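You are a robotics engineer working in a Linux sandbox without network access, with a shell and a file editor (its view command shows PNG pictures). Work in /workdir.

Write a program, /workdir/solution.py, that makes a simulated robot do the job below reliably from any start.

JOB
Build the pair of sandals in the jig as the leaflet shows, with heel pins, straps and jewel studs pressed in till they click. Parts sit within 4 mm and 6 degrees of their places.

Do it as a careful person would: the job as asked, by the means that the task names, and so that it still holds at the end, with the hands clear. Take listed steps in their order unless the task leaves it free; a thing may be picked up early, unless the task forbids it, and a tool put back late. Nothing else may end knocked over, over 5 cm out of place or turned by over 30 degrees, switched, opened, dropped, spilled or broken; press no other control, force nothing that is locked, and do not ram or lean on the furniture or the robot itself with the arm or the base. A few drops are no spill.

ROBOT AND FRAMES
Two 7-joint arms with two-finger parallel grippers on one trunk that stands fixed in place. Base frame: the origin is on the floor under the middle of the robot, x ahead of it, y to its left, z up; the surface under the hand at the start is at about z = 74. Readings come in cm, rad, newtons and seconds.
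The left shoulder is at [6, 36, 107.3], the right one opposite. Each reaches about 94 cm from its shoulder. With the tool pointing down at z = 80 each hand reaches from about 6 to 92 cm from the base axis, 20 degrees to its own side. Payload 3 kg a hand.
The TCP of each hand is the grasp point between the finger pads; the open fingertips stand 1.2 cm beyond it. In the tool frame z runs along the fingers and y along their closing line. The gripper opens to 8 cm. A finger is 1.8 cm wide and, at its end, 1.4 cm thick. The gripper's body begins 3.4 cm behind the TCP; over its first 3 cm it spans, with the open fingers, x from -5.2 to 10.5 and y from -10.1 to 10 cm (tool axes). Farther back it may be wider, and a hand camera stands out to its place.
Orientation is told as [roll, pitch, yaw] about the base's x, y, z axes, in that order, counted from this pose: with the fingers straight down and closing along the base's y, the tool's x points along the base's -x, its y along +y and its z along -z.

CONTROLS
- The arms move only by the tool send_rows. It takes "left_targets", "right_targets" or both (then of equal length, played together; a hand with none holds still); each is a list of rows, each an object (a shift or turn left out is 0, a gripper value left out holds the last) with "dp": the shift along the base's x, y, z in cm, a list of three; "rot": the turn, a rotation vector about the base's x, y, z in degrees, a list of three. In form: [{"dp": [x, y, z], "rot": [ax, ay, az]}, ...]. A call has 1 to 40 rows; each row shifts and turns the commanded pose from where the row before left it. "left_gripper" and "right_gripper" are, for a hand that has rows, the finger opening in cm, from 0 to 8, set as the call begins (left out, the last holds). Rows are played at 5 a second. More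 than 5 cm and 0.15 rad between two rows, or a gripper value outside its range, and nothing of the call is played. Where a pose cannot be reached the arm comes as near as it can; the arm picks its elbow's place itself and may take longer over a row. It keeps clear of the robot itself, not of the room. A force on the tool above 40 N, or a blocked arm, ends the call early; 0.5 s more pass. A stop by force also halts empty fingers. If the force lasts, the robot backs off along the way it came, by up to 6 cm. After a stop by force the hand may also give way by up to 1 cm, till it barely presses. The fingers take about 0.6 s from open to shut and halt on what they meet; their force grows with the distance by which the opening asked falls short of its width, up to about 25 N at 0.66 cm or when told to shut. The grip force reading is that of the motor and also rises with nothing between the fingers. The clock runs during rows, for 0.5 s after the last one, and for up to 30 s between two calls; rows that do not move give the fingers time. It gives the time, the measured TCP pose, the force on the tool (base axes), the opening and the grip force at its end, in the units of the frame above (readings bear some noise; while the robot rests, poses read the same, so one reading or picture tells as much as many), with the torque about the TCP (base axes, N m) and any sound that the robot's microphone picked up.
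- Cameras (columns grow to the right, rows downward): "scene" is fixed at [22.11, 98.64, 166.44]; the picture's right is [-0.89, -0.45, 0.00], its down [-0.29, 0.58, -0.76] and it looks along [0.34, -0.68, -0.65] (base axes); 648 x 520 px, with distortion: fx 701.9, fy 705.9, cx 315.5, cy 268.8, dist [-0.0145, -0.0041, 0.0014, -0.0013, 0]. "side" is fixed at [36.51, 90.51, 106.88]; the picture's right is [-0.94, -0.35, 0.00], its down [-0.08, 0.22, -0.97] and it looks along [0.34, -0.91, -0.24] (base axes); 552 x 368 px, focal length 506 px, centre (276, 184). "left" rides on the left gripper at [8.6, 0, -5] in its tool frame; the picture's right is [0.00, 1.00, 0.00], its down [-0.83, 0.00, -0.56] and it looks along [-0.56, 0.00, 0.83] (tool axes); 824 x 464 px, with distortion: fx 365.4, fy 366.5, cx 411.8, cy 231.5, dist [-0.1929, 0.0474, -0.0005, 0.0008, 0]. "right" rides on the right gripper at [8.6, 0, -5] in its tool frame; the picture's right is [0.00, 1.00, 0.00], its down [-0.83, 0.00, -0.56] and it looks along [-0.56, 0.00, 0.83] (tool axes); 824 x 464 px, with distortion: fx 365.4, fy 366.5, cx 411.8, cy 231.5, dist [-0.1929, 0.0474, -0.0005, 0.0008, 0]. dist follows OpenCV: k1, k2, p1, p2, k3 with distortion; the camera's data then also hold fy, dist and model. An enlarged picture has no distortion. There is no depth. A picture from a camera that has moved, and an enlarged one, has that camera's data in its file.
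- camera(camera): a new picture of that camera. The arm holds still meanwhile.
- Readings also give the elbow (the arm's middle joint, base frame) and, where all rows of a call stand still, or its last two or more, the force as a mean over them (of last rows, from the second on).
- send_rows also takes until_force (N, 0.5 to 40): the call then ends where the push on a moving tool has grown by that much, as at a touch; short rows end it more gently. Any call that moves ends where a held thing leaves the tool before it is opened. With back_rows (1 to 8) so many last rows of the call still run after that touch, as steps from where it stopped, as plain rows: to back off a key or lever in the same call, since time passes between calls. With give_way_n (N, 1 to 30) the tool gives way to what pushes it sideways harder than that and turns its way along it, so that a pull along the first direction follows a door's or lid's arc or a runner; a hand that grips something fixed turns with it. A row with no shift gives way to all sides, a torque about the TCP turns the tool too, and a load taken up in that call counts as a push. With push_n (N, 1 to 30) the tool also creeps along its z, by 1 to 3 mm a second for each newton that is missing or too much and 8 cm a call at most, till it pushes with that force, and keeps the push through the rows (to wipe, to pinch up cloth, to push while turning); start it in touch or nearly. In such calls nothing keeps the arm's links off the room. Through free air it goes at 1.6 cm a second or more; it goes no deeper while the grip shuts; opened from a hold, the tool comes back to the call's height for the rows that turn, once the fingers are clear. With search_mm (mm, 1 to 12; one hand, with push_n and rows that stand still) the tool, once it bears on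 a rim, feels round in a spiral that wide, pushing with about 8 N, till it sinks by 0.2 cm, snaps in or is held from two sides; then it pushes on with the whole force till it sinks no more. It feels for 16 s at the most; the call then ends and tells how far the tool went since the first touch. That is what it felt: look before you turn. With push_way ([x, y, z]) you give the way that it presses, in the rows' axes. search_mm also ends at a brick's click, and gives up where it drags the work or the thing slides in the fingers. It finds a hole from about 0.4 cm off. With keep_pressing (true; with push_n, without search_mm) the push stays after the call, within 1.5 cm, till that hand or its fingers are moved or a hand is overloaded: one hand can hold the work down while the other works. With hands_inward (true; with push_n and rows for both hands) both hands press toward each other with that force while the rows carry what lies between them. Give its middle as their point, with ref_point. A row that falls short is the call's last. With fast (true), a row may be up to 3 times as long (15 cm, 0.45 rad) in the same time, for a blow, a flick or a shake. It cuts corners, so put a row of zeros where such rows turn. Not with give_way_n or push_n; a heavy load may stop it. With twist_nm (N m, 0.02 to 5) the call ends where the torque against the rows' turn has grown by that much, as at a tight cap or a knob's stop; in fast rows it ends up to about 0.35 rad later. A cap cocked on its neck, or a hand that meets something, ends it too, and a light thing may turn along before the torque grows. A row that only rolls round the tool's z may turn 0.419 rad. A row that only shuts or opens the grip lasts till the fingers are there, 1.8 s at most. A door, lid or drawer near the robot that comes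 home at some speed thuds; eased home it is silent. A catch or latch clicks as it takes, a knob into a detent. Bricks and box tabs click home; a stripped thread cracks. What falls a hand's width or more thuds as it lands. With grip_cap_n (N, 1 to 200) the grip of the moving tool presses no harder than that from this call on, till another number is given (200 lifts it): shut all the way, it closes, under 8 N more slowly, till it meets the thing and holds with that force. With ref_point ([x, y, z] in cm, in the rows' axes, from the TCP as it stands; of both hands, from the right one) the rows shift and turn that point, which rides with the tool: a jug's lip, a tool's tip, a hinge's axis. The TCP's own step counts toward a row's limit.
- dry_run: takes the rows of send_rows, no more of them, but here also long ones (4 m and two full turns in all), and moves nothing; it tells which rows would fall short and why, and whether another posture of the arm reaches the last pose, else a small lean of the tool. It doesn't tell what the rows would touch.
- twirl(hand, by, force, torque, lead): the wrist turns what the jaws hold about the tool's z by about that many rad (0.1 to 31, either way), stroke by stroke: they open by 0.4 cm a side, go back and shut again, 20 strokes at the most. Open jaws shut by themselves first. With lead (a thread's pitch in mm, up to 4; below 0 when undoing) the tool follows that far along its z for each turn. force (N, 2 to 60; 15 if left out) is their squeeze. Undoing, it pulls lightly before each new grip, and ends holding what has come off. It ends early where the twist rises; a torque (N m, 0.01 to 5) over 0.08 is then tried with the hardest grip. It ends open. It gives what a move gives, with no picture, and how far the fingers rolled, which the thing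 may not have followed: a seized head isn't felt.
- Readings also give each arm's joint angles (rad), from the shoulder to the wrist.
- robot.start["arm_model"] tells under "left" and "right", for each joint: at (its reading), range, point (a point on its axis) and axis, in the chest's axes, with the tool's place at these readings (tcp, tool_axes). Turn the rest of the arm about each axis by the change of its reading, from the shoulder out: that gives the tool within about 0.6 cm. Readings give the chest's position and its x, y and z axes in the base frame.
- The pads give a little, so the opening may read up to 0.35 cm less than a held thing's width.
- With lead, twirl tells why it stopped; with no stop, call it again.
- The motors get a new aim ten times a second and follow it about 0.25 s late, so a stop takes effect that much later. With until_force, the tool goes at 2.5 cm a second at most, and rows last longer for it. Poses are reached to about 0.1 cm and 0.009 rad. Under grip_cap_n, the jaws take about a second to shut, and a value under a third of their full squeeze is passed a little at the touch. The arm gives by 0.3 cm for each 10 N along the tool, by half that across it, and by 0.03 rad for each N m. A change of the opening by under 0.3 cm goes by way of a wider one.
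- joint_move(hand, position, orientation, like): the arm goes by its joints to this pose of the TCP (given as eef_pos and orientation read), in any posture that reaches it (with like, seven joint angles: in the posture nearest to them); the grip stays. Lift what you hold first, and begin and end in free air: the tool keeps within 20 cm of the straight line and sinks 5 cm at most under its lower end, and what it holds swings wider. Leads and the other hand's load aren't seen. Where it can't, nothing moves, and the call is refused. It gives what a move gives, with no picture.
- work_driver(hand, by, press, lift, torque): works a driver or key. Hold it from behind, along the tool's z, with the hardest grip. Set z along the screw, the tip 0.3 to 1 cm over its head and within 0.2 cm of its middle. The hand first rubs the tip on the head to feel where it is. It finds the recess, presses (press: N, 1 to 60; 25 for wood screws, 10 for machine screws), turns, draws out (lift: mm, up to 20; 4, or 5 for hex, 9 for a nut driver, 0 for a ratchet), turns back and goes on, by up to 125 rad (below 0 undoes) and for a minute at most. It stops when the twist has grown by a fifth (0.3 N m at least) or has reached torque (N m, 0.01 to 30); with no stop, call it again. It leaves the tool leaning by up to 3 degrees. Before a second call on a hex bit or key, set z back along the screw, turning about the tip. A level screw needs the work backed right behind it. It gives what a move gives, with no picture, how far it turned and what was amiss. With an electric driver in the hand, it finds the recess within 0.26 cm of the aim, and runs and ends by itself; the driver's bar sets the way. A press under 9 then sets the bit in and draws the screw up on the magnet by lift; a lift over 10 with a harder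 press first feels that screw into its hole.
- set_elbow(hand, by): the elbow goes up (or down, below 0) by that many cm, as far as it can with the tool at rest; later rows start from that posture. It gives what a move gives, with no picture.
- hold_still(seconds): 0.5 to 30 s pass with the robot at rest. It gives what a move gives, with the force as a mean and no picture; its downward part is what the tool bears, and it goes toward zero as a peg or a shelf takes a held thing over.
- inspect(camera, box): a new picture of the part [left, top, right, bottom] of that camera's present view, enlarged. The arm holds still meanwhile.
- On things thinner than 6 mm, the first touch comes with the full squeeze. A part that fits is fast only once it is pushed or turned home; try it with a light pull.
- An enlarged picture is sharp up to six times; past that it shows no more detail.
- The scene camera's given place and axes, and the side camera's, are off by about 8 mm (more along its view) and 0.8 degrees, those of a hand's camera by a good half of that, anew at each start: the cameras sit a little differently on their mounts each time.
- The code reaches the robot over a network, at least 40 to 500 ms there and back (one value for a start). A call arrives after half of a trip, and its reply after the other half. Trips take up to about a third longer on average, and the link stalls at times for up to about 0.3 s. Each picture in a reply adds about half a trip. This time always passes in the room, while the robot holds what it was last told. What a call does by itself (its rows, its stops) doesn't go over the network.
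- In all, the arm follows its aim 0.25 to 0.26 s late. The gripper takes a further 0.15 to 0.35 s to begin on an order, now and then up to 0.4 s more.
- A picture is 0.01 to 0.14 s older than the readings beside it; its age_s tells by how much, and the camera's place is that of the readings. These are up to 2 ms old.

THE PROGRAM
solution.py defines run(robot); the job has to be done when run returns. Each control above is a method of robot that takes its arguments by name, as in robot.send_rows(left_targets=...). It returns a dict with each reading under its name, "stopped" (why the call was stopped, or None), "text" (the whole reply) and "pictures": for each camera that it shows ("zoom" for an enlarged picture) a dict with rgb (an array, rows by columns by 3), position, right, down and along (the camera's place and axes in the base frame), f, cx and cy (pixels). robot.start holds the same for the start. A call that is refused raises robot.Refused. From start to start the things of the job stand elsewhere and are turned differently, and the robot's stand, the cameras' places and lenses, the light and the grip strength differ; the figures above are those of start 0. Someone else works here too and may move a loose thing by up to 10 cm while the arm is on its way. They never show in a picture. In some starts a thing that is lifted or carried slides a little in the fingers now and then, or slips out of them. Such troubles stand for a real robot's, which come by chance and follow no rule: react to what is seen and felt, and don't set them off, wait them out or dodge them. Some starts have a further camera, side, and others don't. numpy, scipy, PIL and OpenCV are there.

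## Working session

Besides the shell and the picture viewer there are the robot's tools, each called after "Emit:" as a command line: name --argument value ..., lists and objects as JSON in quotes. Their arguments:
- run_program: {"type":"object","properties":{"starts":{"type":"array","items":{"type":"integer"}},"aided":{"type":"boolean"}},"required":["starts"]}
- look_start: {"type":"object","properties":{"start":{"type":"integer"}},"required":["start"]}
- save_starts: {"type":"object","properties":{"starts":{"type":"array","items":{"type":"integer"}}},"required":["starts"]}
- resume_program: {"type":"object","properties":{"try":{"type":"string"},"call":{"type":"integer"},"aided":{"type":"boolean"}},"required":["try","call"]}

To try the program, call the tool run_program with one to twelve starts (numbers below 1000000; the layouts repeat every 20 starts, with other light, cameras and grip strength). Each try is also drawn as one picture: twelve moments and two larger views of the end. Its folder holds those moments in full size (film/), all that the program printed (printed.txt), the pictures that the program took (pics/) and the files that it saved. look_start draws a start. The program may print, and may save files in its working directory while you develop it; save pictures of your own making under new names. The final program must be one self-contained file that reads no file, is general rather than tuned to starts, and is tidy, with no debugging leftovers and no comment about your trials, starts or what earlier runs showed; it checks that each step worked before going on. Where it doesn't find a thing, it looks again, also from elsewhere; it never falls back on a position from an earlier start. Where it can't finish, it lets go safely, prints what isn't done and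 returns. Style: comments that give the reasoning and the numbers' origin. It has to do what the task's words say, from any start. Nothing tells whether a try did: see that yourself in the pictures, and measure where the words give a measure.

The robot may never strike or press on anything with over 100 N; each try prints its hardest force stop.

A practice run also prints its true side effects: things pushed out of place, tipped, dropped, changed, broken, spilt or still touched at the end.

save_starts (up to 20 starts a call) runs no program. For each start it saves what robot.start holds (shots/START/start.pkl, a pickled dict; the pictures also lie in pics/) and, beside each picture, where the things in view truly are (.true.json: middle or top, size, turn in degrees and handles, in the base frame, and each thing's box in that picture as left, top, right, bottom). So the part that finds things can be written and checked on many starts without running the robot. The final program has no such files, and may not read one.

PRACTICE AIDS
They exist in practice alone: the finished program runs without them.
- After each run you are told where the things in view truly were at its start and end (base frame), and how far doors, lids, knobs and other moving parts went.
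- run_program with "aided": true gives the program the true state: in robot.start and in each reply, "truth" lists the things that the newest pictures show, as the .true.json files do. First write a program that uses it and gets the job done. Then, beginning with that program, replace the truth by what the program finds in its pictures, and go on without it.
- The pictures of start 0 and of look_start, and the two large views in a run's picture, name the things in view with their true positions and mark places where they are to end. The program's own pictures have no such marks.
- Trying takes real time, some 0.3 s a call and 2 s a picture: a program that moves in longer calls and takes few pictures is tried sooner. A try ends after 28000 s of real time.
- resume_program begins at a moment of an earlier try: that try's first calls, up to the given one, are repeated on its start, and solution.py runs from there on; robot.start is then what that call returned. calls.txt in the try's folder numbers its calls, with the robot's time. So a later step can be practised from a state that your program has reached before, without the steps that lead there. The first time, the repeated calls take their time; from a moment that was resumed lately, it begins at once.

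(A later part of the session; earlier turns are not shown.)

```bash
cd /workdir && cat src/a_base.py src/b_models.py
```

```text
import collections
import copy
import functools
import itertools

import cv2
import numpy as np
from scipy import ndimage
from scipy.spatial import ConvexHull, cKDTree
from scipy.spatial.transform import Rotation

X, Y, Z = np.eye(3)
HANDS = ("left", "right")
SIDE = {"left": 1, "right": -1}
OTHER = {"left": "right", "right": "left"}
ROUND = 360     # the symmetry of a turned part


# ---------------------------------------------------------------- poses (4 x 4, cm)

def turn(axis, degrees):
    """Rotation matrix about an axis."""
    return Rotation.from_rotvec(unit(axis) * np.radians(degrees)).as_matrix()


def pose(position=(0, 0, 0), rotation=np.eye(3)):
    result = np.eye(4)
    result[:3, :3], result[:3, 3] = rotation, position
    return result


def inverse(a):
    return pose(-a[:3, :3].T @ a[:3, 3], a[:3, :3].T)


def apply(a, points):
    return np.asarray(points) @ a[:3, :3].T + a[:3, 3]


def shifted(a, by):
    return pose(a[:3, 3] + by, a[:3, :3])


def twisted(a, twist, about):
    """The pose shifted by twist[:3] and turned by the rotation vector twist[3:] about a point."""
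    rotation = Rotation.from_rotvec(twist[3:]).as_matrix()
    return pose(about + twist[:3] - rotation @ about, rotation) @ a


def unit(v):
    v = np.asarray(v, float)
    return v / np.maximum(np.linalg.norm(v, axis=-1, keepdims=True), 1e-12)


def dots(a, b):
    return np.einsum("...i,...i", a, b)


def turn_between(a, b):
    """Rotation vector (rad, outer axes) that takes pose a's axes to pose b's."""
    return Rotation.from_matrix(b[:3, :3] @ a[:3, :3].T).as_rotvec()


def angle(a, b):
    """Degrees between two directions."""
    return np.degrees(np.arccos(np.clip(dots(unit(a), unit(b)), -1, 1)))


def align(a, b):
    """The smallest rotation that takes direction a to direction b."""
    axis = np.cross(a, b)
    if np.linalg.norm(axis) < 1e-9:
        axis = np.cross(a, X if abs(unit(a)[0]) < 0.9 else Y)
    return turn(axis, angle(a, b))


def blend(a, b, share):
    """The pose that lies this share of the straight way from a to b."""
    rotation = Rotation.from_rotvec(turn_between(a, b) * share).as_matrix()
    return pose(a[:3, 3] + (b[:3, 3] - a[:3, 3]) * share, rotation @ a[:3, :3])


# ---------------------------------------------------------------- shapes
# A solid is a stack of rings, an array (rings, corners, 3), closed at both ends.

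def ring(outline, z):
    return np.c_[outline, np.full(len(outline), z)]


def circle(x, y, radius, corners=14):
    a = np.arange(corners) * 2 * np.pi / corners
    return np.c_[x + radius * np.cos(a), y + radius * np.sin(a)]


def rectangle(x0, x1, y0, y1):
    return np.array([[x0, y0], [x1, y0], [x1, y1], [x0, y1]], float)


def box(x0, x1, y0, y1, z0, z1):
    return np.array([ring(rectangle(x0, x1, y0, y1), z) for z in (z0, z1)])


def lathe(x, y, profile, corners=14):
    """A round solid from (radius, z) pairs."""
    return np.array([ring(circle(x, y, r, corners), z) for r, z in profile])


def slab(stations, thickness):
    """A bent plate from rows of x, right edge's y, left edge's y and the underside's z."""
    return np.array([[[x, y0, z], [x, y1, z], [x, y1, z + thickness], [x, y0, z + thickness]]
                     for x, y0, y1, z in stations])


def mirrored(solids):
    return [s * [1, -1, 1] for s in solids]


def triangles_of(solid):
    """Corner numbers of a solid's triangles, wound so that their normals point outward."""
    count, k = solid.shape[:2]
    faces = [(0, j + 1, j) for j in range(1, k - 1)]
    faces += [tuple((count - 1) * k + np.array([0, j, j + 1])) for j in range(1, k - 1)]
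    for i, j in itertools.product(range(count - 1), range(k)):
        a, b = i * k + j, i * k + (j + 1) % k
        faces += [(a, b, b + k), (a, b + k, a + k)]
    faces = np.array(faces)
    volume = np.linalg.det(solid.reshape(-1, 3)[faces]).sum()
    return faces if volume > 0 else faces[:, ::-1]


def mesh(solids):
    return np.concatenate([s.reshape(-1, 3)[triangles_of(s)] for s in solids])


def scatter(triangles, spacing):
    """Points spread over triangles by a low-discrepancy sequence, and the triangle that each lies on."""
    a, b, c = triangles.transpose(1, 0, 2)
    areas = np.cumsum(np.linalg.norm(np.cross(b - a, c - a), axis=1) / 2)
    which = np.searchsorted(areas, np.arange(spacing ** 2 / 2, areas[-1], spacing ** 2))
    uv = np.outer(np.arange(len(which)), [0.754878, 0.569840]) % 1
    uv = np.where(uv.sum(axis=1, keepdims=True) > 1, 1 - uv, uv)
    return a[which] + (b - a)[which] * uv[:, :1] + (c - a)[which] * uv[:, 1:], which


class Shape:
    """A rigid thing: triangles, sample points along its edges, and sample points on its skin.

    marks are closed lines drawn on a face (rims of holes and slots), each with that face's normal.
    colours names one colour for each solid. symmetry counts the turns about z that look alike.
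    """

    def __init__(self, solids, marks=(), colours=(), step=0.2, symmetry=1, polished=False):
        self.solids, self.colours, self.symmetry, self.polished = solids, colours, symmetry, polished
        self.paint = tuple(sorted(set(colours)))
        corners, faces, owner = [], [], []
        for number, solid in enumerate(solids):
            own = triangles_of(solid)
            faces += list(own + len(corners))
            owner += [number] * len(own)
            corners += list(solid.reshape(-1, 3))
        self.triangles = np.array(corners)[np.array(faces)]
        a, b, c = self.triangles.transpose(1, 0, 2)
        normals = unit(np.cross(b - a, c - a))
        self.centre = (np.min(corners, axis=0) + np.max(corners, axis=0)) / 2
        self.radius = np.linalg.norm(corners - self.centre, axis=1).max()
        self.hull = np.array(corners)[ConvexHull(corners).vertices]

        sides = {}
        for face, normal in zip(faces, normals):
            for i in range(3):
                sides.setdefault(tuple(sorted((face[i], face[i - 1]))), []).append(normal)
        edges = [(*ends, *n) for ends, n in sides.items() if n[0] @ n[1] < 0.9995]
        for line, normal in marks:
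            first, k = len(corners), len(line)
            edges += [(first + i, first + (i + 1) % k, normal, normal) for i in range(k)]
            corners += list(line)
        self.corners = np.array(corners)
        ends = np.array([e[:2] for e in edges])
        lengths = np.linalg.norm(np.diff(self.corners[ends], axis=1)[:, 0], axis=1)
        counts = np.maximum(1, np.round(lengths / step)).astype(int)
        which = np.repeat(np.arange(len(edges)), counts)
        self.ends, self.share = ends[which], np.concatenate([(np.arange(n) + 0.5) / n for n in counts])
        start, run = self.corners[self.ends[:, 0]], np.diff(self.corners[self.ends], axis=1)[:, 0]
        self.edge = start + run * self.share[:, None]
        self.tangent = unit(run)
        self.length = (lengths / counts)[which]
        self.normal1, self.normal2 = (np.array([e[i] for e in edges], float)[which] for i in (2, 3))
        agree = dots(self.normal1, self.normal2)
        self.mark = agree > 0.9999
        self.sharp = (agree < 0.55) | self.mark             # a crease of over 57 degrees, or a mark

        self.skin, which = scatter(self.triangles, 1.5 * step)
        self.skin_normal, self.skin_solid = normals[which], np.array(owner)[which]
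        self.middle = self.skin.mean(axis=0)
        self.points = np.vstack([self.skin, self.edge[self.sharp][::2], self.hull])

    def cloud(self):
        """Points close enough together to leave no gap in a map of 0.1 cm cells."""
        return np.vstack([scatter(self.triangles, 0.1)[0], self.edge, self.hull])


# ---------------------------------------------------------------- colours
# Mean and spread of log(red / green), log(green / blue) and log brightness, sampled from pictures
# of the kit after scaling each picture so that the wood has the mean given here.

COLOURS = {
    "green": ((-0.26, 0.19, 4.6), (0.04, 0.03, 0.3)),
    "jig": ((-0.115, 0.13, 4.75), (0.03, 0.025, 0.25)),
    "wood": ((0.21, 0.42, 4.7), (0.04, 0.055, 0.35)),
    "black": ((0.06, 0.07, 3.8), (0.05, 0.045, 0.27)),
    "beige": ((0.16, 0.23, 5.05), (0.028, 0.035, 0.2)),
    "grey": ((0.055, 0.11, 4.78), (0.05, 0.055, 0.33)),
    "brown": ((0.37, 0.31, 4.15), (0.06, 0.05, 0.3)),
    "blue": ((-0.48, -0.42, 4.45), (0.18, 0.18, 0.35)),
    "gold": ((0.05, 0.65, 4.15), (0.15, 0.16, 0.4)),
}


# ---------------------------------------------------------------- the kit
# All sizes were measured in enlarged pictures of the kit, to about 0.02 cm. Each part's frame has x
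# toward the toe and z up, and its origin on the face that it sits on: on the pin's axis for the
# heel stack, between the tabs for a strap.

def pegs(z, height):
    return [lathe(x, 0, [(0.3, z), (0.3, z + height - 0.37), (0.09, z + height)], 10) for x in (-1.2, 1.2)]


def holes(z, radius=0.34):
    """The rims of the pin's hole and the pegs' holes, on the underside and at this height."""
    return [(ring(circle(x, 0, r), height), normal) for x, r in ((0, 0.29), (-1.2, radius), (1.2, radius))
            for height, normal in ((z, Z), (0, -Z))]


def heel_outline(length, width):
    half = np.array([[-2.3, 0.29], [-2.16, 0.87], [-1.64, 1.42], [-0.88, 1.73], [0, 1.8], [0.88, 1.73], [1.7, 1.36]])
    return np.r_[half * [1, -1], half[::-1]] * [length, width]


# The left sole: x, inner edge, outer edge, underside. The footbed is 0.05 cm narrower on each side.
SOLE = np.array([
    [-2.8, -0.58, 0.58, 0], [-2.5, -1.3, 1.3, 0], [-1.8, -2.09, 2.09, 0], [-0.6, -2.7, 2.7, 0],
    [1.0, -2.77, 2.77, 0], [2.4, -2.79, 2.8, 0], [3.6, -2.6, 2.85, -0.28], [6.2, -1.92, 3.09, -1.93],
    [9.0, -2.84, 3.56, -3.68], [10.5, -3.5, 3.76, -4], [12.0, -3.9, 3.9, -4], [13.85, -3.89, 3.89, -4],
    [15.95, -3.59, 3.59, -4], [17.75, -3.3, 2.45, -4], [19.0, -3.06, 1.0, -4], [19.65, -2.76, -0.15, -4],
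    [19.8, -2.36, -0.85, -4]])
SLOTS = {"tall strap": (11.9, 3.15), "low strap": (15.9, 2.8)}
# Half of each strap's outer face as (y, z), from the foot of a leg to the crown.
ARCH = {"tall strap": np.array([[3.28, 0], [3.47, 1.5], [3.06, 2.9], [2.2, 4.06], [1.04, 4.6]]),
        "low strap": np.array([[2.93, 0], [3.08, 0.92], [2.73, 1.84], [1.93, 2.58], [0.93, 2.88]])}
BAND = {"tall strap": 2.4, "low strap": 1.8}


def arch_height(x):
    return np.interp(x, SOLE[:, 0], SOLE[:, 3])


def plate(side, thickness, inset, marks, colour):
    stations = SOLE + [0, inset, -inset, 0]
    if side < 0:
        stations = stations[:, [0, 2, 1, 3]] * [1, -1, -1, 1]
    slots = [(ring(rectangle(x - 0.75, x + 0.75, s * y - 0.19, s * y + 0.19), thickness - 4), Z)
             for x, y in SLOTS.values() for s in (1, -1)]
    return Shape([slab(stations, thickness)], marks + slots, [colour], step=0.3)


def sole(side):
    x = np.array([-2.15, 2.4, 3.6, 6.2, 8.55])
    groove = np.c_[x, np.full(5, -0.9), arch_height(x) + 0.6]
    return plate(side, 0.6, 0, [(np.r_[groove, groove[::-1] * [1, -1, 1]], Z)] + holes(0.4), "black")


def strap(name):
    outer = np.r_[ARCH[name], ARCH[name][::-1] * [-1, 1]]
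    n = unit(np.diff(outer, axis=0))[:, ::-1] * [-1, 1]
    inner = outer + 0.25 * np.r_[n[:1], (n[1:] + n[:-1]) / (1 + dots(n[1:], n[:-1]))[:, None], n[-1:]]
    w, y = BAND[name] / 2, SLOTS[name][1]
    band = np.array([[[-w, *a], [w, *a], [w, *b], [-w, *b]] for a, b in zip(outer, inner)])
    tab = np.array([ring(rectangle(-a, a, y - b, y + b), z)
                    for a, b, z in ((0.55, 0.04, -0.92), (0.69, 0.125, -0.62), (0.69, 0.125, 0))])
    marks = [(ring(circle(0, 0, 0.27), 4.6), Z)] if name == "tall strap" else []
    return Shape([band, tab] + mirrored([tab]), marks, ["grey", "black", "black"], symmetry=2)


SHAPES = {
    "heel tip": Shape([np.array([ring(heel_outline(1, 1), z) for z in (0, 0.6)])] + pegs(0.6, 1.2),
                      holes(0.6)[:2], ["black"] * 3, step=0.15),
    "heel": Shape([np.array([ring(heel_outline(1, 1), 0), ring(heel_outline(1.055, 1.09), 1.7),
                             ring(heel_outline(1.18, 1.42), 3.4)])] + pegs(3.4, 1.03),
                  [hole for i, hole in enumerate(holes(3.4)) if i not in (2, 4)], ["grey", "black", "black"]),
    "left sole": sole(1),
    "right sole": sole(-1),
    "shank": Shape([slab([(x, -0.75, 0.75, arch_height(x)) for x in (-1.95, 2.4, 3.6, 6.2, 8.35)], 0.16)],
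                   holes(0.16, 0.35), ["grey"], polished=True),
    "left footbed": plate(1, 0.5, 0.05, holes(0.5), "beige"),
    "right footbed": plate(-1, 0.5, 0.05, holes(0.5), "beige"),
    "pin": Shape([lathe(0, 0, [(1.7, 0), (1.66, 0.32), (1.46, 0.42)], 20),
                  lathe(0, 0, [(0.04, -4.73), (0.25, -4.3), (0.25, 0)], 10)],
                 colours=["brown", "grey"], step=0.15, symmetry=ROUND),
    "tall strap": strap("tall strap"),
    "low strap": strap("low strap"),
    "stud": Shape([lathe(0, 0, [(0.99, 0), (1.0, 0.52), (0.88, 0.64)], 20),
                   lathe(0, 0, [(0.8, 0.64), (0.47, 1.03)], 10),
                   lathe(0, 0, [(0.15, -0.58), (0.22, -0.4), (0.22, 0)], 8)],
                  colours=["gold", "blue", "gold"], step=0.12, symmetry=ROUND),
}
KIT = [name for name in SHAPES for _ in range(1 if name.split()[0] in HANDS else 2)]


# ---------------------------------------------------------------- the bench
# The jig and the two racks that are fixed beside it. The origin is on the table, midway between the
# two heel nests; x runs toward the toes.

JIG_TOP = 0.8
NEST = 5.0      # y of the left nest


def bench_solids():
    top = JIG_TOP
    rails = [box(-2.72, -2.39, NEST - 0.98, NEST + 0.98, top, top + 0.3),
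             box(1.83, 2.16, NEST - 1.18, NEST + 1.18, top, top + 0.3)]
    rails += [box(-0.75, 0.75, y - 0.16, y + 0.16, top, top + 0.3) for y in (NEST - 2.06, NEST + 2.06)]
    stops = [lathe(x, y, [(0.3, top), (0.3, top + 0.62), (0.12, top + 0.88)], 8)
             for x, y in ((13, 9.3), (13, 0.7), (20.2, 3.5))]
    bolts = [lathe(x, 9.2, [(0.45, top), (0.45, top + 0.18)], 6) for x in (-2.6, 20)]
    boards = [box(-2.8, 19.97, 11.5, 37.8, 0, 0.4), box(20.03, 22.4, 11.5, 34.5, 0, 0.4),
              box(22.44, 31.68, 1.2, 34.5, 0, 0.4)]
    rests = [box(-2.4, 1.8, 12.5, 37.1, 0.4, 5), box(13.2, 17.2, 12.5, 31.5, 0.4, 1), box(7.2, 8.2, 34.6, 37, 0.4, 2.4)]
    holders = [box(20.4, 22, 32.8, 34.4, 0.4, 2), box(23.1, 25.7, 22.8, 30.8, 0.4, 1.6),
               box(28.5, 31.1, 22.8, 30.8, 0.4, 1.6), box(26.2, 28.2, 17.4, 19.4, 0.4, 5.4)]
    return [solids + mirrored(solids) for solids in (rails + stops + bolts, boards, rests, holders)]


STEEL, BOARDS, RESTS, HOLDERS = bench_solids()
JIG, WOOD = [box(-3.55, 20.95, -10.16, 10.16, 0, JIG_TOP)], BOARDS + RESTS + HOLDERS
BENCH = Shape(JIG + STEEL + WOOD, colours=["wood"], step=0.4)
# The jig's lettering and the holders' tops with their holes: edges there aren't a part's.
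MARKINGS = [ring(rectangle(12, 14, side * 2.2, side * 7.8), JIG_TOP) for side in (1, -1)] + [solid[1] for solid in HOLDERS]


def leaflet(y0, y1):
    """A leaflet on its stand: 29 cm high, leaning back by 30 degrees."""
    return np.array([ring(rectangle(x, 52, y0, y1), z) for x, z in ((31.5, 0), (48.2, 29))])


# What stands round the racks and has to be left alone: the wall, the leaflets, the holders and the wooden sole
# of another kit on the left, and a heap of cloth on the right.
CLUTTER = [box(51.5, 56, -110, 90, 0, 60), leaflet(49, 90), leaflet(-110, -69),
           box(1, 10.5, 43, 48, 0, 4.7), box(0.5, 11, 48, 58, 0, 6.4), box(15, 24, 46.8, 72, 0, 2),
           box(11, 22, -51, -46.3, 0, 4.5), box(8, 34, -85, -51, 0, 12)]


# ---------------------------------------------------------------- the hand (tool frame)

TOOL_DOWN = np.diag([-1.0, 1, -1])
CAMERA = pose((8.6, 0, -5), np.c_[Y, unit([-0.8265, 0, -0.5629]), unit([-0.5629, 0, 0.8265])])
FINGERTIP = 1.25


def finger_solids(opening):
    """Each finger as its pad, the plate behind the pad, and the slanting shaft."""
    profile = ((0.88, -0.5), (0.88, 0.98), (0.55, FINGERTIP))
    pad, backing = (np.array([ring(rectangle(-w, w, a, b), z) for w, z in profile]) for a, b in ((0, 0.9), (0.9, 1.4)))
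    shaft = np.array([ring(rectangle(-w, w, a, b), z) for w, a, b, z in (
        (1.1, 1.1, 2.6, -3.4), (1.1, 1.71, 2.55, -2.4), (0.88, 0.82, 1.51, -0.5))])
    one = [s + [0, opening / 2, 0] for s in (pad, backing, shaft)]
    return one + mirrored(one)
```

```bash
cd /workdir && cat src/c_vision.py
```

```text
# ---------------------------------------------------------------- pictures

def colour_tables():
    """For each colour its chance, 0 to 255, over a grid of 64 x 64 x 64 tints."""
    tints = np.indices((64, 64, 64), np.float32).reshape(3, -1).T * TINT_STEP + TINT_LOW
    odds = {name: np.exp(-0.5 * (((tints - mean) / spread) ** 2).sum(axis=1)) / np.prod(spread)
            for name, (mean, spread) in COLOURS.items()}
    total = sum(odds.values()) + 2      # the 2 is a floor for colours of no class
    return {name: np.uint8(255 * value / total) for name, value in odds.items()}


TINT_LOW, TINT_STEP = np.float32([-0.7, -0.5, 2.6]), np.float32([0.021, 0.024, 0.05])
CHANCES = colour_tables()


class View:
    """A pinhole picture and where it was taken from."""

    def __init__(self, picture, hand=None, mount=np.eye(4)):
        self.hand = hand
        self.f, self.cx, self.cy = picture["f"], picture["cx"], picture["cy"]
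        self.rgb = picture["rgb"]
        self.valid = np.ones(self.rgb.shape[:2], np.uint8)
        if "dist" in picture:
            self.straighten(picture)
        u, _, vt = np.linalg.svd(np.array([picture["right"], picture["down"], picture["along"]]).T)
        self.told = pose(picture["position"], u @ vt)
        self.pose = self.told @ mount
        self.screens = np.zeros((0, 3, 3))      # triangles, in the camera's frame, that block its sight
        self.levels, self.coats, self.votes = {}, {}, None

    def straighten(self, picture):
        """Takes the lens's distortion out; the picture grows so as to keep its corners."""
        height, width = self.rgb.shape[:2]
        size = (int(width * 1.25), int(height * 1.2))
        old = np.array([[self.f, 0, self.cx], [0, picture["fy"], self.cy], [0, 0, 1]])
        self.cx, self.cy = size[0] / 2, size[1] / 2
        new = np.array([[self.f, 0, self.cx], [0, self.f, self.cy], [0, 0, 1]])
        maps = cv2.initUndistortRectifyMap(old, np.array(picture["dist"]), None, new, size, cv2.CV_32FC1)
        self.rgb = cv2.remap(self.rgb, *maps, cv2.INTER_CUBIC, borderMode=cv2.BORDER_REPLICATE)
        self.valid = cv2.erode(cv2.remap(self.valid, *maps, cv2.INTER_NEAREST), np.ones((5, 5)))

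    def seen_from(self, frame):
        """The same picture with its pose told in another frame, such as a hand's."""
        other = copy.copy(self)
        other.pose = inverse(frame) @ self.pose
        return other

    def local(self, points):
        return (points - self.pose[:3, 3]) @ self.pose[:3, :3]

    def pixels(self, local):
        return local[..., :2] / np.maximum(local[..., 2:], 0.5) * self.f + [self.cx, self.cy]

    def project(self, points):
        return self.pixels(self.local(points))

    def rays(self, pixels):
        pixels = np.asarray(pixels, float)
        flat = (pixels - [self.cx, self.cy]) / self.f
        return unit(np.concatenate([flat, np.ones_like(flat[..., :1])], axis=-1) @ self.pose[:3, :3].T)

    def look_up(self, image, pixels, outside=0):
        """Values of a one-channel image of this picture's size at these pixels."""
        column, row = np.rint(pixels[..., 0]).astype(int), np.rint(pixels[..., 1]).astype(int)
        inside = (column >= 0) & (column < image.shape[1]) & (row >= 0) & (row < image.shape[0])
        return np.where(inside, image[row * inside, column * inside], outside)

    def shows(self, points):
        local = self.local(np.asarray(points))
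        return (local[..., 2] > 2) & (self.look_up(self.valid, self.pixels(local)) > 0)

    def tints(self):
        """Each pixel's two colour ratios and brightness, with the camera's cast and exposure taken out."""
        r, g, b = np.log(cv2.GaussianBlur(self.rgb, (0, 0), 0.8) + np.float32(8)).transpose(2, 0, 1)
        tints = np.stack([r - g, g - b, (r + g + b) / 3], axis=-1)
        some = tints[::4, ::4][self.valid[::4, ::4] > 0]
        gains = np.zeros((1, 3))
        for name in ("wood", "green"):
            off = some - COLOURS[name][0]
            gains = np.vstack([gains, off[(np.abs(off[:, :2]) < 0.12).all(axis=1)]])
        return tints - np.median(gains, axis=0).astype(np.float32)

    def coat(self, paint):
        """For each pixel the chance, 0 to 255, that it has one of these colours."""
        if not self.coats:
            bins = np.clip((self.tints() - TINT_LOW) / TINT_STEP + 0.5, 0, 63).astype(np.int32) @ np.int32([4096, 64, 1])
            self.coats.update({(name,): table[bins] for name, table in CHANCES.items()})
        if paint not in self.coats:
            self.coats[paint] = sum(self.coats[name, ] for name in paint)
        return self.coats[paint]

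    def steps(self, scale, within):
        """For each pixel, 0 to 1, whether a sharp step in colour lies near. scale is in pixels to a cm."""
        blur = max(0.6, 0.04 * scale)
        colours = np.log(cv2.GaussianBlur(self.rgb, (0, 0), blur) + np.float32(20))
        slope = np.hypot(cv2.Sobel(colours, -1, 1, 0), cv2.Sobel(colours, -1, 0, 1)).max(axis=2) * blur
        size = int(within * scale / 2) * 2 + 1
        return cv2.dilate(np.clip(slope / 0.25 - 0.5, 0, 1), np.ones((size, size)))

    def cover(self, groups, margin):
        """The pixels in or near the convex outline of one of these groups of points."""
        mask = np.zeros_like(self.valid)
        for points in groups:
            outline = cv2.convexHull(np.rint(self.project(points)).astype(np.int32))
            if self.local(points)[:, 2].min() > 0.5:
                cv2.polylines(cv2.fillConvexPoly(mask, outline, 1), [outline], True, 1, margin)
        return mask > 0

    def profiles(self, pixels, step):
        """Log colour at these pixels, smoothed to suit samples that lie step pixels apart.

        The logarithm gives an edge on a black part about the weight of one on a white part.
        """
        level = int(np.clip(np.floor(np.log2(max(step, 1)) + 0.3), 0, 4))
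        if level not in self.levels:
            image = self.rgb
            for _ in range(level):
                image = cv2.pyrDown(image)
            self.levels[level] = image if level else cv2.GaussianBlur(image, (0, 0), 0.6)
        colours = cv2.remap(self.levels[level], np.float32(pixels / 2 ** level), None, cv2.INTER_LINEAR,
                            borderMode=cv2.BORDER_REPLICATE)
        return np.log(colours + np.float32(20))

    def depths(self, triangles):
        """Depth of the nearest of these triangles and the screens, for every third pixel."""
        nearness = np.full(self.valid[::3, ::3].shape, 1e-3, np.float32)
        corners = np.concatenate([self.local(triangles), self.screens])
        rows, columns = np.indices(nearness.shape, np.float32) * 3
        for triangle in corners[(corners[..., 2].max(axis=1) > 1) & (np.linalg.det(corners) < -1e-6)]:
            outline = []        # what lies more than 1 cm before the camera
            for a, b in zip(triangle, np.roll(triangle, -1, axis=0)):
                outline += [a] * bool(a[2] > 1)
                if (a[2] > 1) != (b[2] > 1):
                    outline.append(a + (b - a) * (1 - a[2]) / (b[2] - a[2]))
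            spots = np.rint(self.pixels(np.array(outline)) / 3).astype(np.int32)
            low, high = np.maximum(spots.min(axis=0), 0), np.maximum(spots.max(axis=0) + 1, 0)
            window = np.s_[low[1]:high[1], low[0]:high[0]]
            if nearness[window].size:
                inside = cv2.fillConvexPoly(np.zeros(nearness[window].shape, np.uint8), spots - low, 1)
                a, b, c = np.linalg.solve(triangle, np.ones(3))
                plane = (a * (columns[window] - self.cx) + b * (rows[window] - self.cy)) / self.f + c
                nearness[window] = np.maximum(nearness[window], np.minimum(plane, 1 / max(triangle[:, 2].min(), 1)) * inside)
        return 1 / nearness

    def hides(self, points, triangles):
        """Which of the points lie behind one of the triangles or of this view's screens."""
        local = self.local(points)
        corners = np.concatenate([self.local(triangles), self.screens])
        corners = corners[(corners[..., 2].max(axis=1) > 1) & (np.linalg.det(corners) < -1e-9)]
        flat, spots = corners[..., :2] / np.maximum(corners[..., 2:], 1e-3), local[:, :2] / local[:, 2:]
        low, high = flat.min(axis=1), flat.max(axis=1)
        near = (high > spots.min(axis=0)).all(axis=1) & (low < spots.max(axis=0)).all(axis=1)
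        corners, low, high = corners[near], low[near], high[near]
        i, j = np.nonzero((spots[:, :1] > low[:, 0]) & (spots[:, :1] < high[:, 0])
                          & (spots[:, 1:] > low[:, 1]) & (spots[:, 1:] < high[:, 1]))
        # The point as a mix of the three corners: all shares positive and over 1 in sum is behind.
        shares = np.einsum("nk,nkc->nc", local[i], np.linalg.inv(corners)[j])
        behind = (shares.min(axis=1) > 0) & (shares.sum(axis=1) > 1 + 0.05 / local[i, 2])
        return np.bincount(i[behind], minlength=len(points)) > 0


class Edges:
    """The edge samples of a shape that one view should show, and where it does show them."""

    def __init__(self, view, shape, at, blockers=(), most=320):
        self.view, self.shape = view, shape
        sight = apply(inverse(at), view.pose[:3, 3]) - shape.edge
        front1, front2 = dots(sight, shape.normal1) > 0, dots(sight, shape.normal2) > 0
        wanted = (front1 != front2) | (front1 & shape.sharp)
        wanted &= np.abs(dots(unit(sight), shape.tangent)) < 0.93
        index = np.nonzero(wanted & view.shows(apply(at, shape.edge)))[0]
        self.wanted = shape.length[wanted].sum()
        if len(index):
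            lift = np.where(shape.mark[index], 0.25, 0.03)      # a hole's rim may lie down in a groove
            proud = shape.edge[index] + lift[:, None] * unit(shape.normal1[index] + shape.normal2[index])
            index = index[~view.hides(apply(at, proud), np.concatenate([apply(at, shape.triangles), *blockers]))]
        self.seen = shape.length[index].sum()
        self.index = index[::max(1, int(np.ceil(len(index) / most)))]
        self.contour = (front1 != front2)[self.index]
        self.outline = self.contour | shape.mark[self.index]
        # Across a contour, the way out of the shape lies between its two faces' normals.
        self.outward = (shape.normal1 + shape.normal2)[self.index]

    def search(self, at, reach):
        """Looks up to reach cm to both sides of each sample for the step in colour that is its edge."""
        view, steps = self.view, 8
        local = view.local(apply(at, self.shape.edge[self.index]))
        tangent = self.shape.tangent[self.index] @ at[:3, :3].T @ view.pose[:3, :3]
        pixels = view.pixels(local)
        along = unit(view.pixels(local + 0.01 * tangent) - pixels)
        across = along[:, ::-1] * [1, -1]
        outward = view.pixels(local + 0.01 * self.outward @ at[:3, :3].T @ view.pose[:3, :3]) - pixels
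        across *= np.where(dots(across, outward) < 0, -1, 1)[:, None]
        self.scale = view.f / np.median(local[:, 2])            # pixels to a cm
        step = max(0.8, reach * self.scale / steps)
        offsets = np.arange(-steps - 2, steps + 3) * step
        beside = min(1.5 * step + 1, 0.12 * self.scale)
        line = pixels[:, None] + offsets[:, None] * across[:, None]
        colours = sum(view.profiles(line + way * beside * along[:, None], step) for way in (-1, 0, 1)) / 3
        slope = np.sqrt((colours[:, 2:] - colours[:, :-2]) ** 2 @ np.ones(3))
        before, middle, after = slope[:, :-2], slope[:, 1:-1], slope[:, 2:]
        peak = (middle >= before) & (middle > after) & (middle > 0.035)
        nearness = np.exp(-0.5 * (np.arange(-steps, steps + 1) / (0.6 * steps)) ** 2)
        fitting = np.ones(middle.shape)
        if self.shape.paint and reach > 0.12:
            # In a wide search, favour a step that has the shape's own colour on its inner side only.
            gap = max(step, 2.0)
            inner, outer = (view.look_up(view.coat(self.shape.paint), pixels[:, None] + (
                offsets[2:-2, None] + way * gap) * across[:, None]) / 255 for way in (-1, 1))
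            fitting = np.where(self.contour[:, None], 0.25 + 0.75 * np.maximum(inner - outer, 0), 0.5)
        best = np.argmax(peak * np.minimum(middle, 0.6) ** 0.7 * nearness * fitting, axis=1)
        rows = np.arange(len(best))
        self.fitting = fitting[rows, best]
        b, m, a = before[rows, best], middle[rows, best], after[rows, best]
        offset = (best - steps + 0.5 * (b - a) / np.minimum(b - 2 * m + a, -1e-6) * peak[rows, best]) * step
        self.strength = m * peak[rows, best]
        # Each find is kept as the plane through the camera and the edge, in the camera's frame.
        found = (pixels + offset[:, None] * across - [view.cx, view.cy]) / view.f
        self.planes = unit(np.cross(np.c_[found, np.ones(len(found))], np.c_[along, np.zeros(len(found))]))

    def errors(self, at):
        """Sample points, the normals of their planes, and their distances from these planes."""
        points = apply(at, self.shape.edge[self.index])
        normals = self.planes @ self.view.pose[:3, :3].T
        return points, normals, dots(points - self.view.pose[:3, 3], normals)

    def weights(self, errors, reach, ease=1):
        """Weak steps count less, and so do finds that disagree with the rest (Cauchy weights).

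        A crease inside the outline is trusted only in a narrow search: in a wide one it is drawn to
        the stronger outline beside it. Neighbouring samples err alike, so a view counts as 40 at most.
        """
        spread = max(0.22 * reach, 0.6 / self.scale)
        trust = np.minimum(self.strength / 0.15, 1) * np.where(self.outline, 1, 0.15 if reach > 0.12 else 0.6)
        trust = trust * self.fitting * min(1, 40 / len(errors))
        return trust / (1 + (errors / spread / ease) ** 2) ** 2 / (spread + 0.01) ** 2

    def found(self, at):
        """The share of the outline that the picture shows within 0.04 cm, or 1.2 pixels."""
        close = np.abs(self.errors(at)[2]) < max(0.04, 1.2 / self.scale)
        return np.average(close * np.minimum(self.strength / 0.1, 1), weights=np.where(self.outline, 1, 0.2))


def twist_between(a, b, about):
    """The twist about a point that takes pose a to pose b."""
    return np.r_[apply(b @ inverse(a), about) - about, turn_between(a, b)]


def slack(shift, degrees, axes=np.eye(3)):
    """Inverse covariance of a pose that is known to within so many cm and degrees, in these axes."""
    both = np.kron(np.eye(2), axes)
    return both @ np.diag(1 / np.r_[np.ones(3) * shift, np.radians(np.ones(3) * degrees)] ** 2) @ both.T


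def fit(shape, at, views, reaches, known=slack(1.5, 20), blockers=(), about=None):
    """Moves a shape till its edges lie on those in the views, with ever narrower searches.

    Returns the pose, the share of its visible outline that was found, and the share that was visible.
    """
    start, finds = at, []
    about = apply(at, shape.centre) if about is None else about
    for number, reach in enumerate(reaches):
        if number % 2 == 0:
            finds = [Edges(view, shape, at, blockers) for view in views]
            finds = [e for e in finds if len(e.index) > 8]
        for edges in finds:
            edges.search(at, reach)
        for ease in (4, 2, 1.3, 1):
            normal, pull = known.copy(), known @ twist_between(start, at, about)
            for edges in finds:
                points, planes, errors = edges.errors(at)
                slopes = np.c_[planes, np.cross(points - about, planes)]
                weighted = slopes * edges.weights(errors, reach, ease)[:, None]
                normal += weighted.T @ slopes
                pull += weighted.T @ errors
            at = twisted(at, -np.linalg.solve(normal, pull), about)
    if not finds:
        return start, 0.0, 0.0
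    seen = [e.seen for e in finds]
    return at, np.average([e.found(at) for e in finds], weights=seen), max(e.seen / e.wanted for e in finds)


# ---------------------------------------------------------------- the bench and the cameras' mounts

def find_bench(views, table):
    """Rough pose of the bench: the place and turn at which its plan best matches wood and green."""
    cell = 0.5
    x, y = np.meshgrid(np.arange(15, 115, cell), np.arange(-80, 80, cell), indexing="ij")
    ground = np.stack([x, y, np.full_like(x, table + 0.4)], axis=-1)
    votes = np.zeros(x.shape, np.float32)
    for view in views:
        r, g, b = np.log(cv2.blur(view.rgb, (3, 3)) + np.float32(10)).transpose(2, 0, 1)
        wooden = ((r > g + 0.06) & (g > b + 0.22)).astype(np.float32) - (g > r + 0.1)
        votes += view.look_up(wooden, view.project(ground)) * view.shows(ground)
    size, centre = 200, np.array([14.0, 0])
    plan = np.zeros((size, size), np.float32)
    for solid, value in [(box(-8, 32, -40, 40, 0, 1), -1)] + [(s, 1) for s in WOOD]:
        corners = (solid[0, :, :2] - centre) / cell + size / 2
        cv2.fillPoly(plan, [np.rint(corners[:, ::-1]).astype(np.int32)], value)
    best = (-np.inf, None)
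    for degrees in np.arange(-40, 41, 2.0):
        turned = cv2.warpAffine(plan, cv2.getRotationMatrix2D((size / 2, size / 2), degrees, 1), (size, size))
        match = cv2.filter2D(np.clip(votes, -1, 1), -1, turned, borderType=cv2.BORDER_CONSTANT)
        spot = np.unravel_index(match.argmax(), match.shape)
        if match[spot] > best[0]:
            rotation = turn(Z, degrees)
            best = (match[spot], pose([x[spot], y[spot], table] - rotation[:, :2] @ centre, rotation))
    return best[1], best[0] / np.abs(plan).sum()


def calibrate(views, bench, mount, reaches, blockers=()):
    """The bench's pose in one arm's readings, and how that arm's camera really sits on its mount.

    The bench gives the camera's aim; the open fingers, which are close by, give its place on the hand.
    """
    fingers = Shape(finger_solids(8), step=0.1)
    start, about = bench, apply(bench, BENCH.centre)
    known = np.zeros((12, 12))
    known[:6, :6], known[6:, 6:] = slack((2, 2, 0.5), (0.3, 0.3, 3)), slack(0.6, 0.6)
    for reach in reaches:
        finds = []
        for view in views:
            tool = view.told @ inverse(CAMERA)
            view.pose = view.told @ mount
            view.screens = np.zeros((0, 3, 3))
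            finds.append((Edges(view, fingers, tool), tool, min(reach, 0.6)))
            view.screens = view.local(apply(tool, fingers.triangles))
            finds.append((Edges(view, BENCH, bench, [apply(bench, b) for b in blockers], 500), None, reach))
        finds = [f for f in finds if len(f[0].index) > 8]
        for edges, tool, width in finds:
            edges.search(bench if tool is None else tool, width)
        for ease in (4, 2, 1.3, 1):
            off = np.r_[twist_between(start, bench, about), mount[:3, 3], turn_between(np.eye(4), mount)]
            normal, pull = known.copy(), known @ off
            for edges, tool, width in finds:
                points, planes, errors = edges.errors(bench if tool is None else tool)
                slopes = np.c_[np.c_[planes, np.cross(points - about, planes)] * (tool is None),
                               -edges.planes, -np.cross(edges.view.local(points), edges.planes)]
                weighted = slopes * edges.weights(errors, width, ease)[:, None] * (4 if tool is None else 0.3)
                normal += weighted.T @ slopes
                pull += weighted.T @ errors
            step = -np.linalg.solve(normal, pull)
            bench, mount = twisted(bench, step[:6], about), mount @ twisted(np.eye(4), step[6:], np.zeros(3))
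            for view in views:
                view.pose = view.told @ mount
    return bench, mount, np.mean([edges.found(bench) for edges, tool, _ in finds if tool is None])
```

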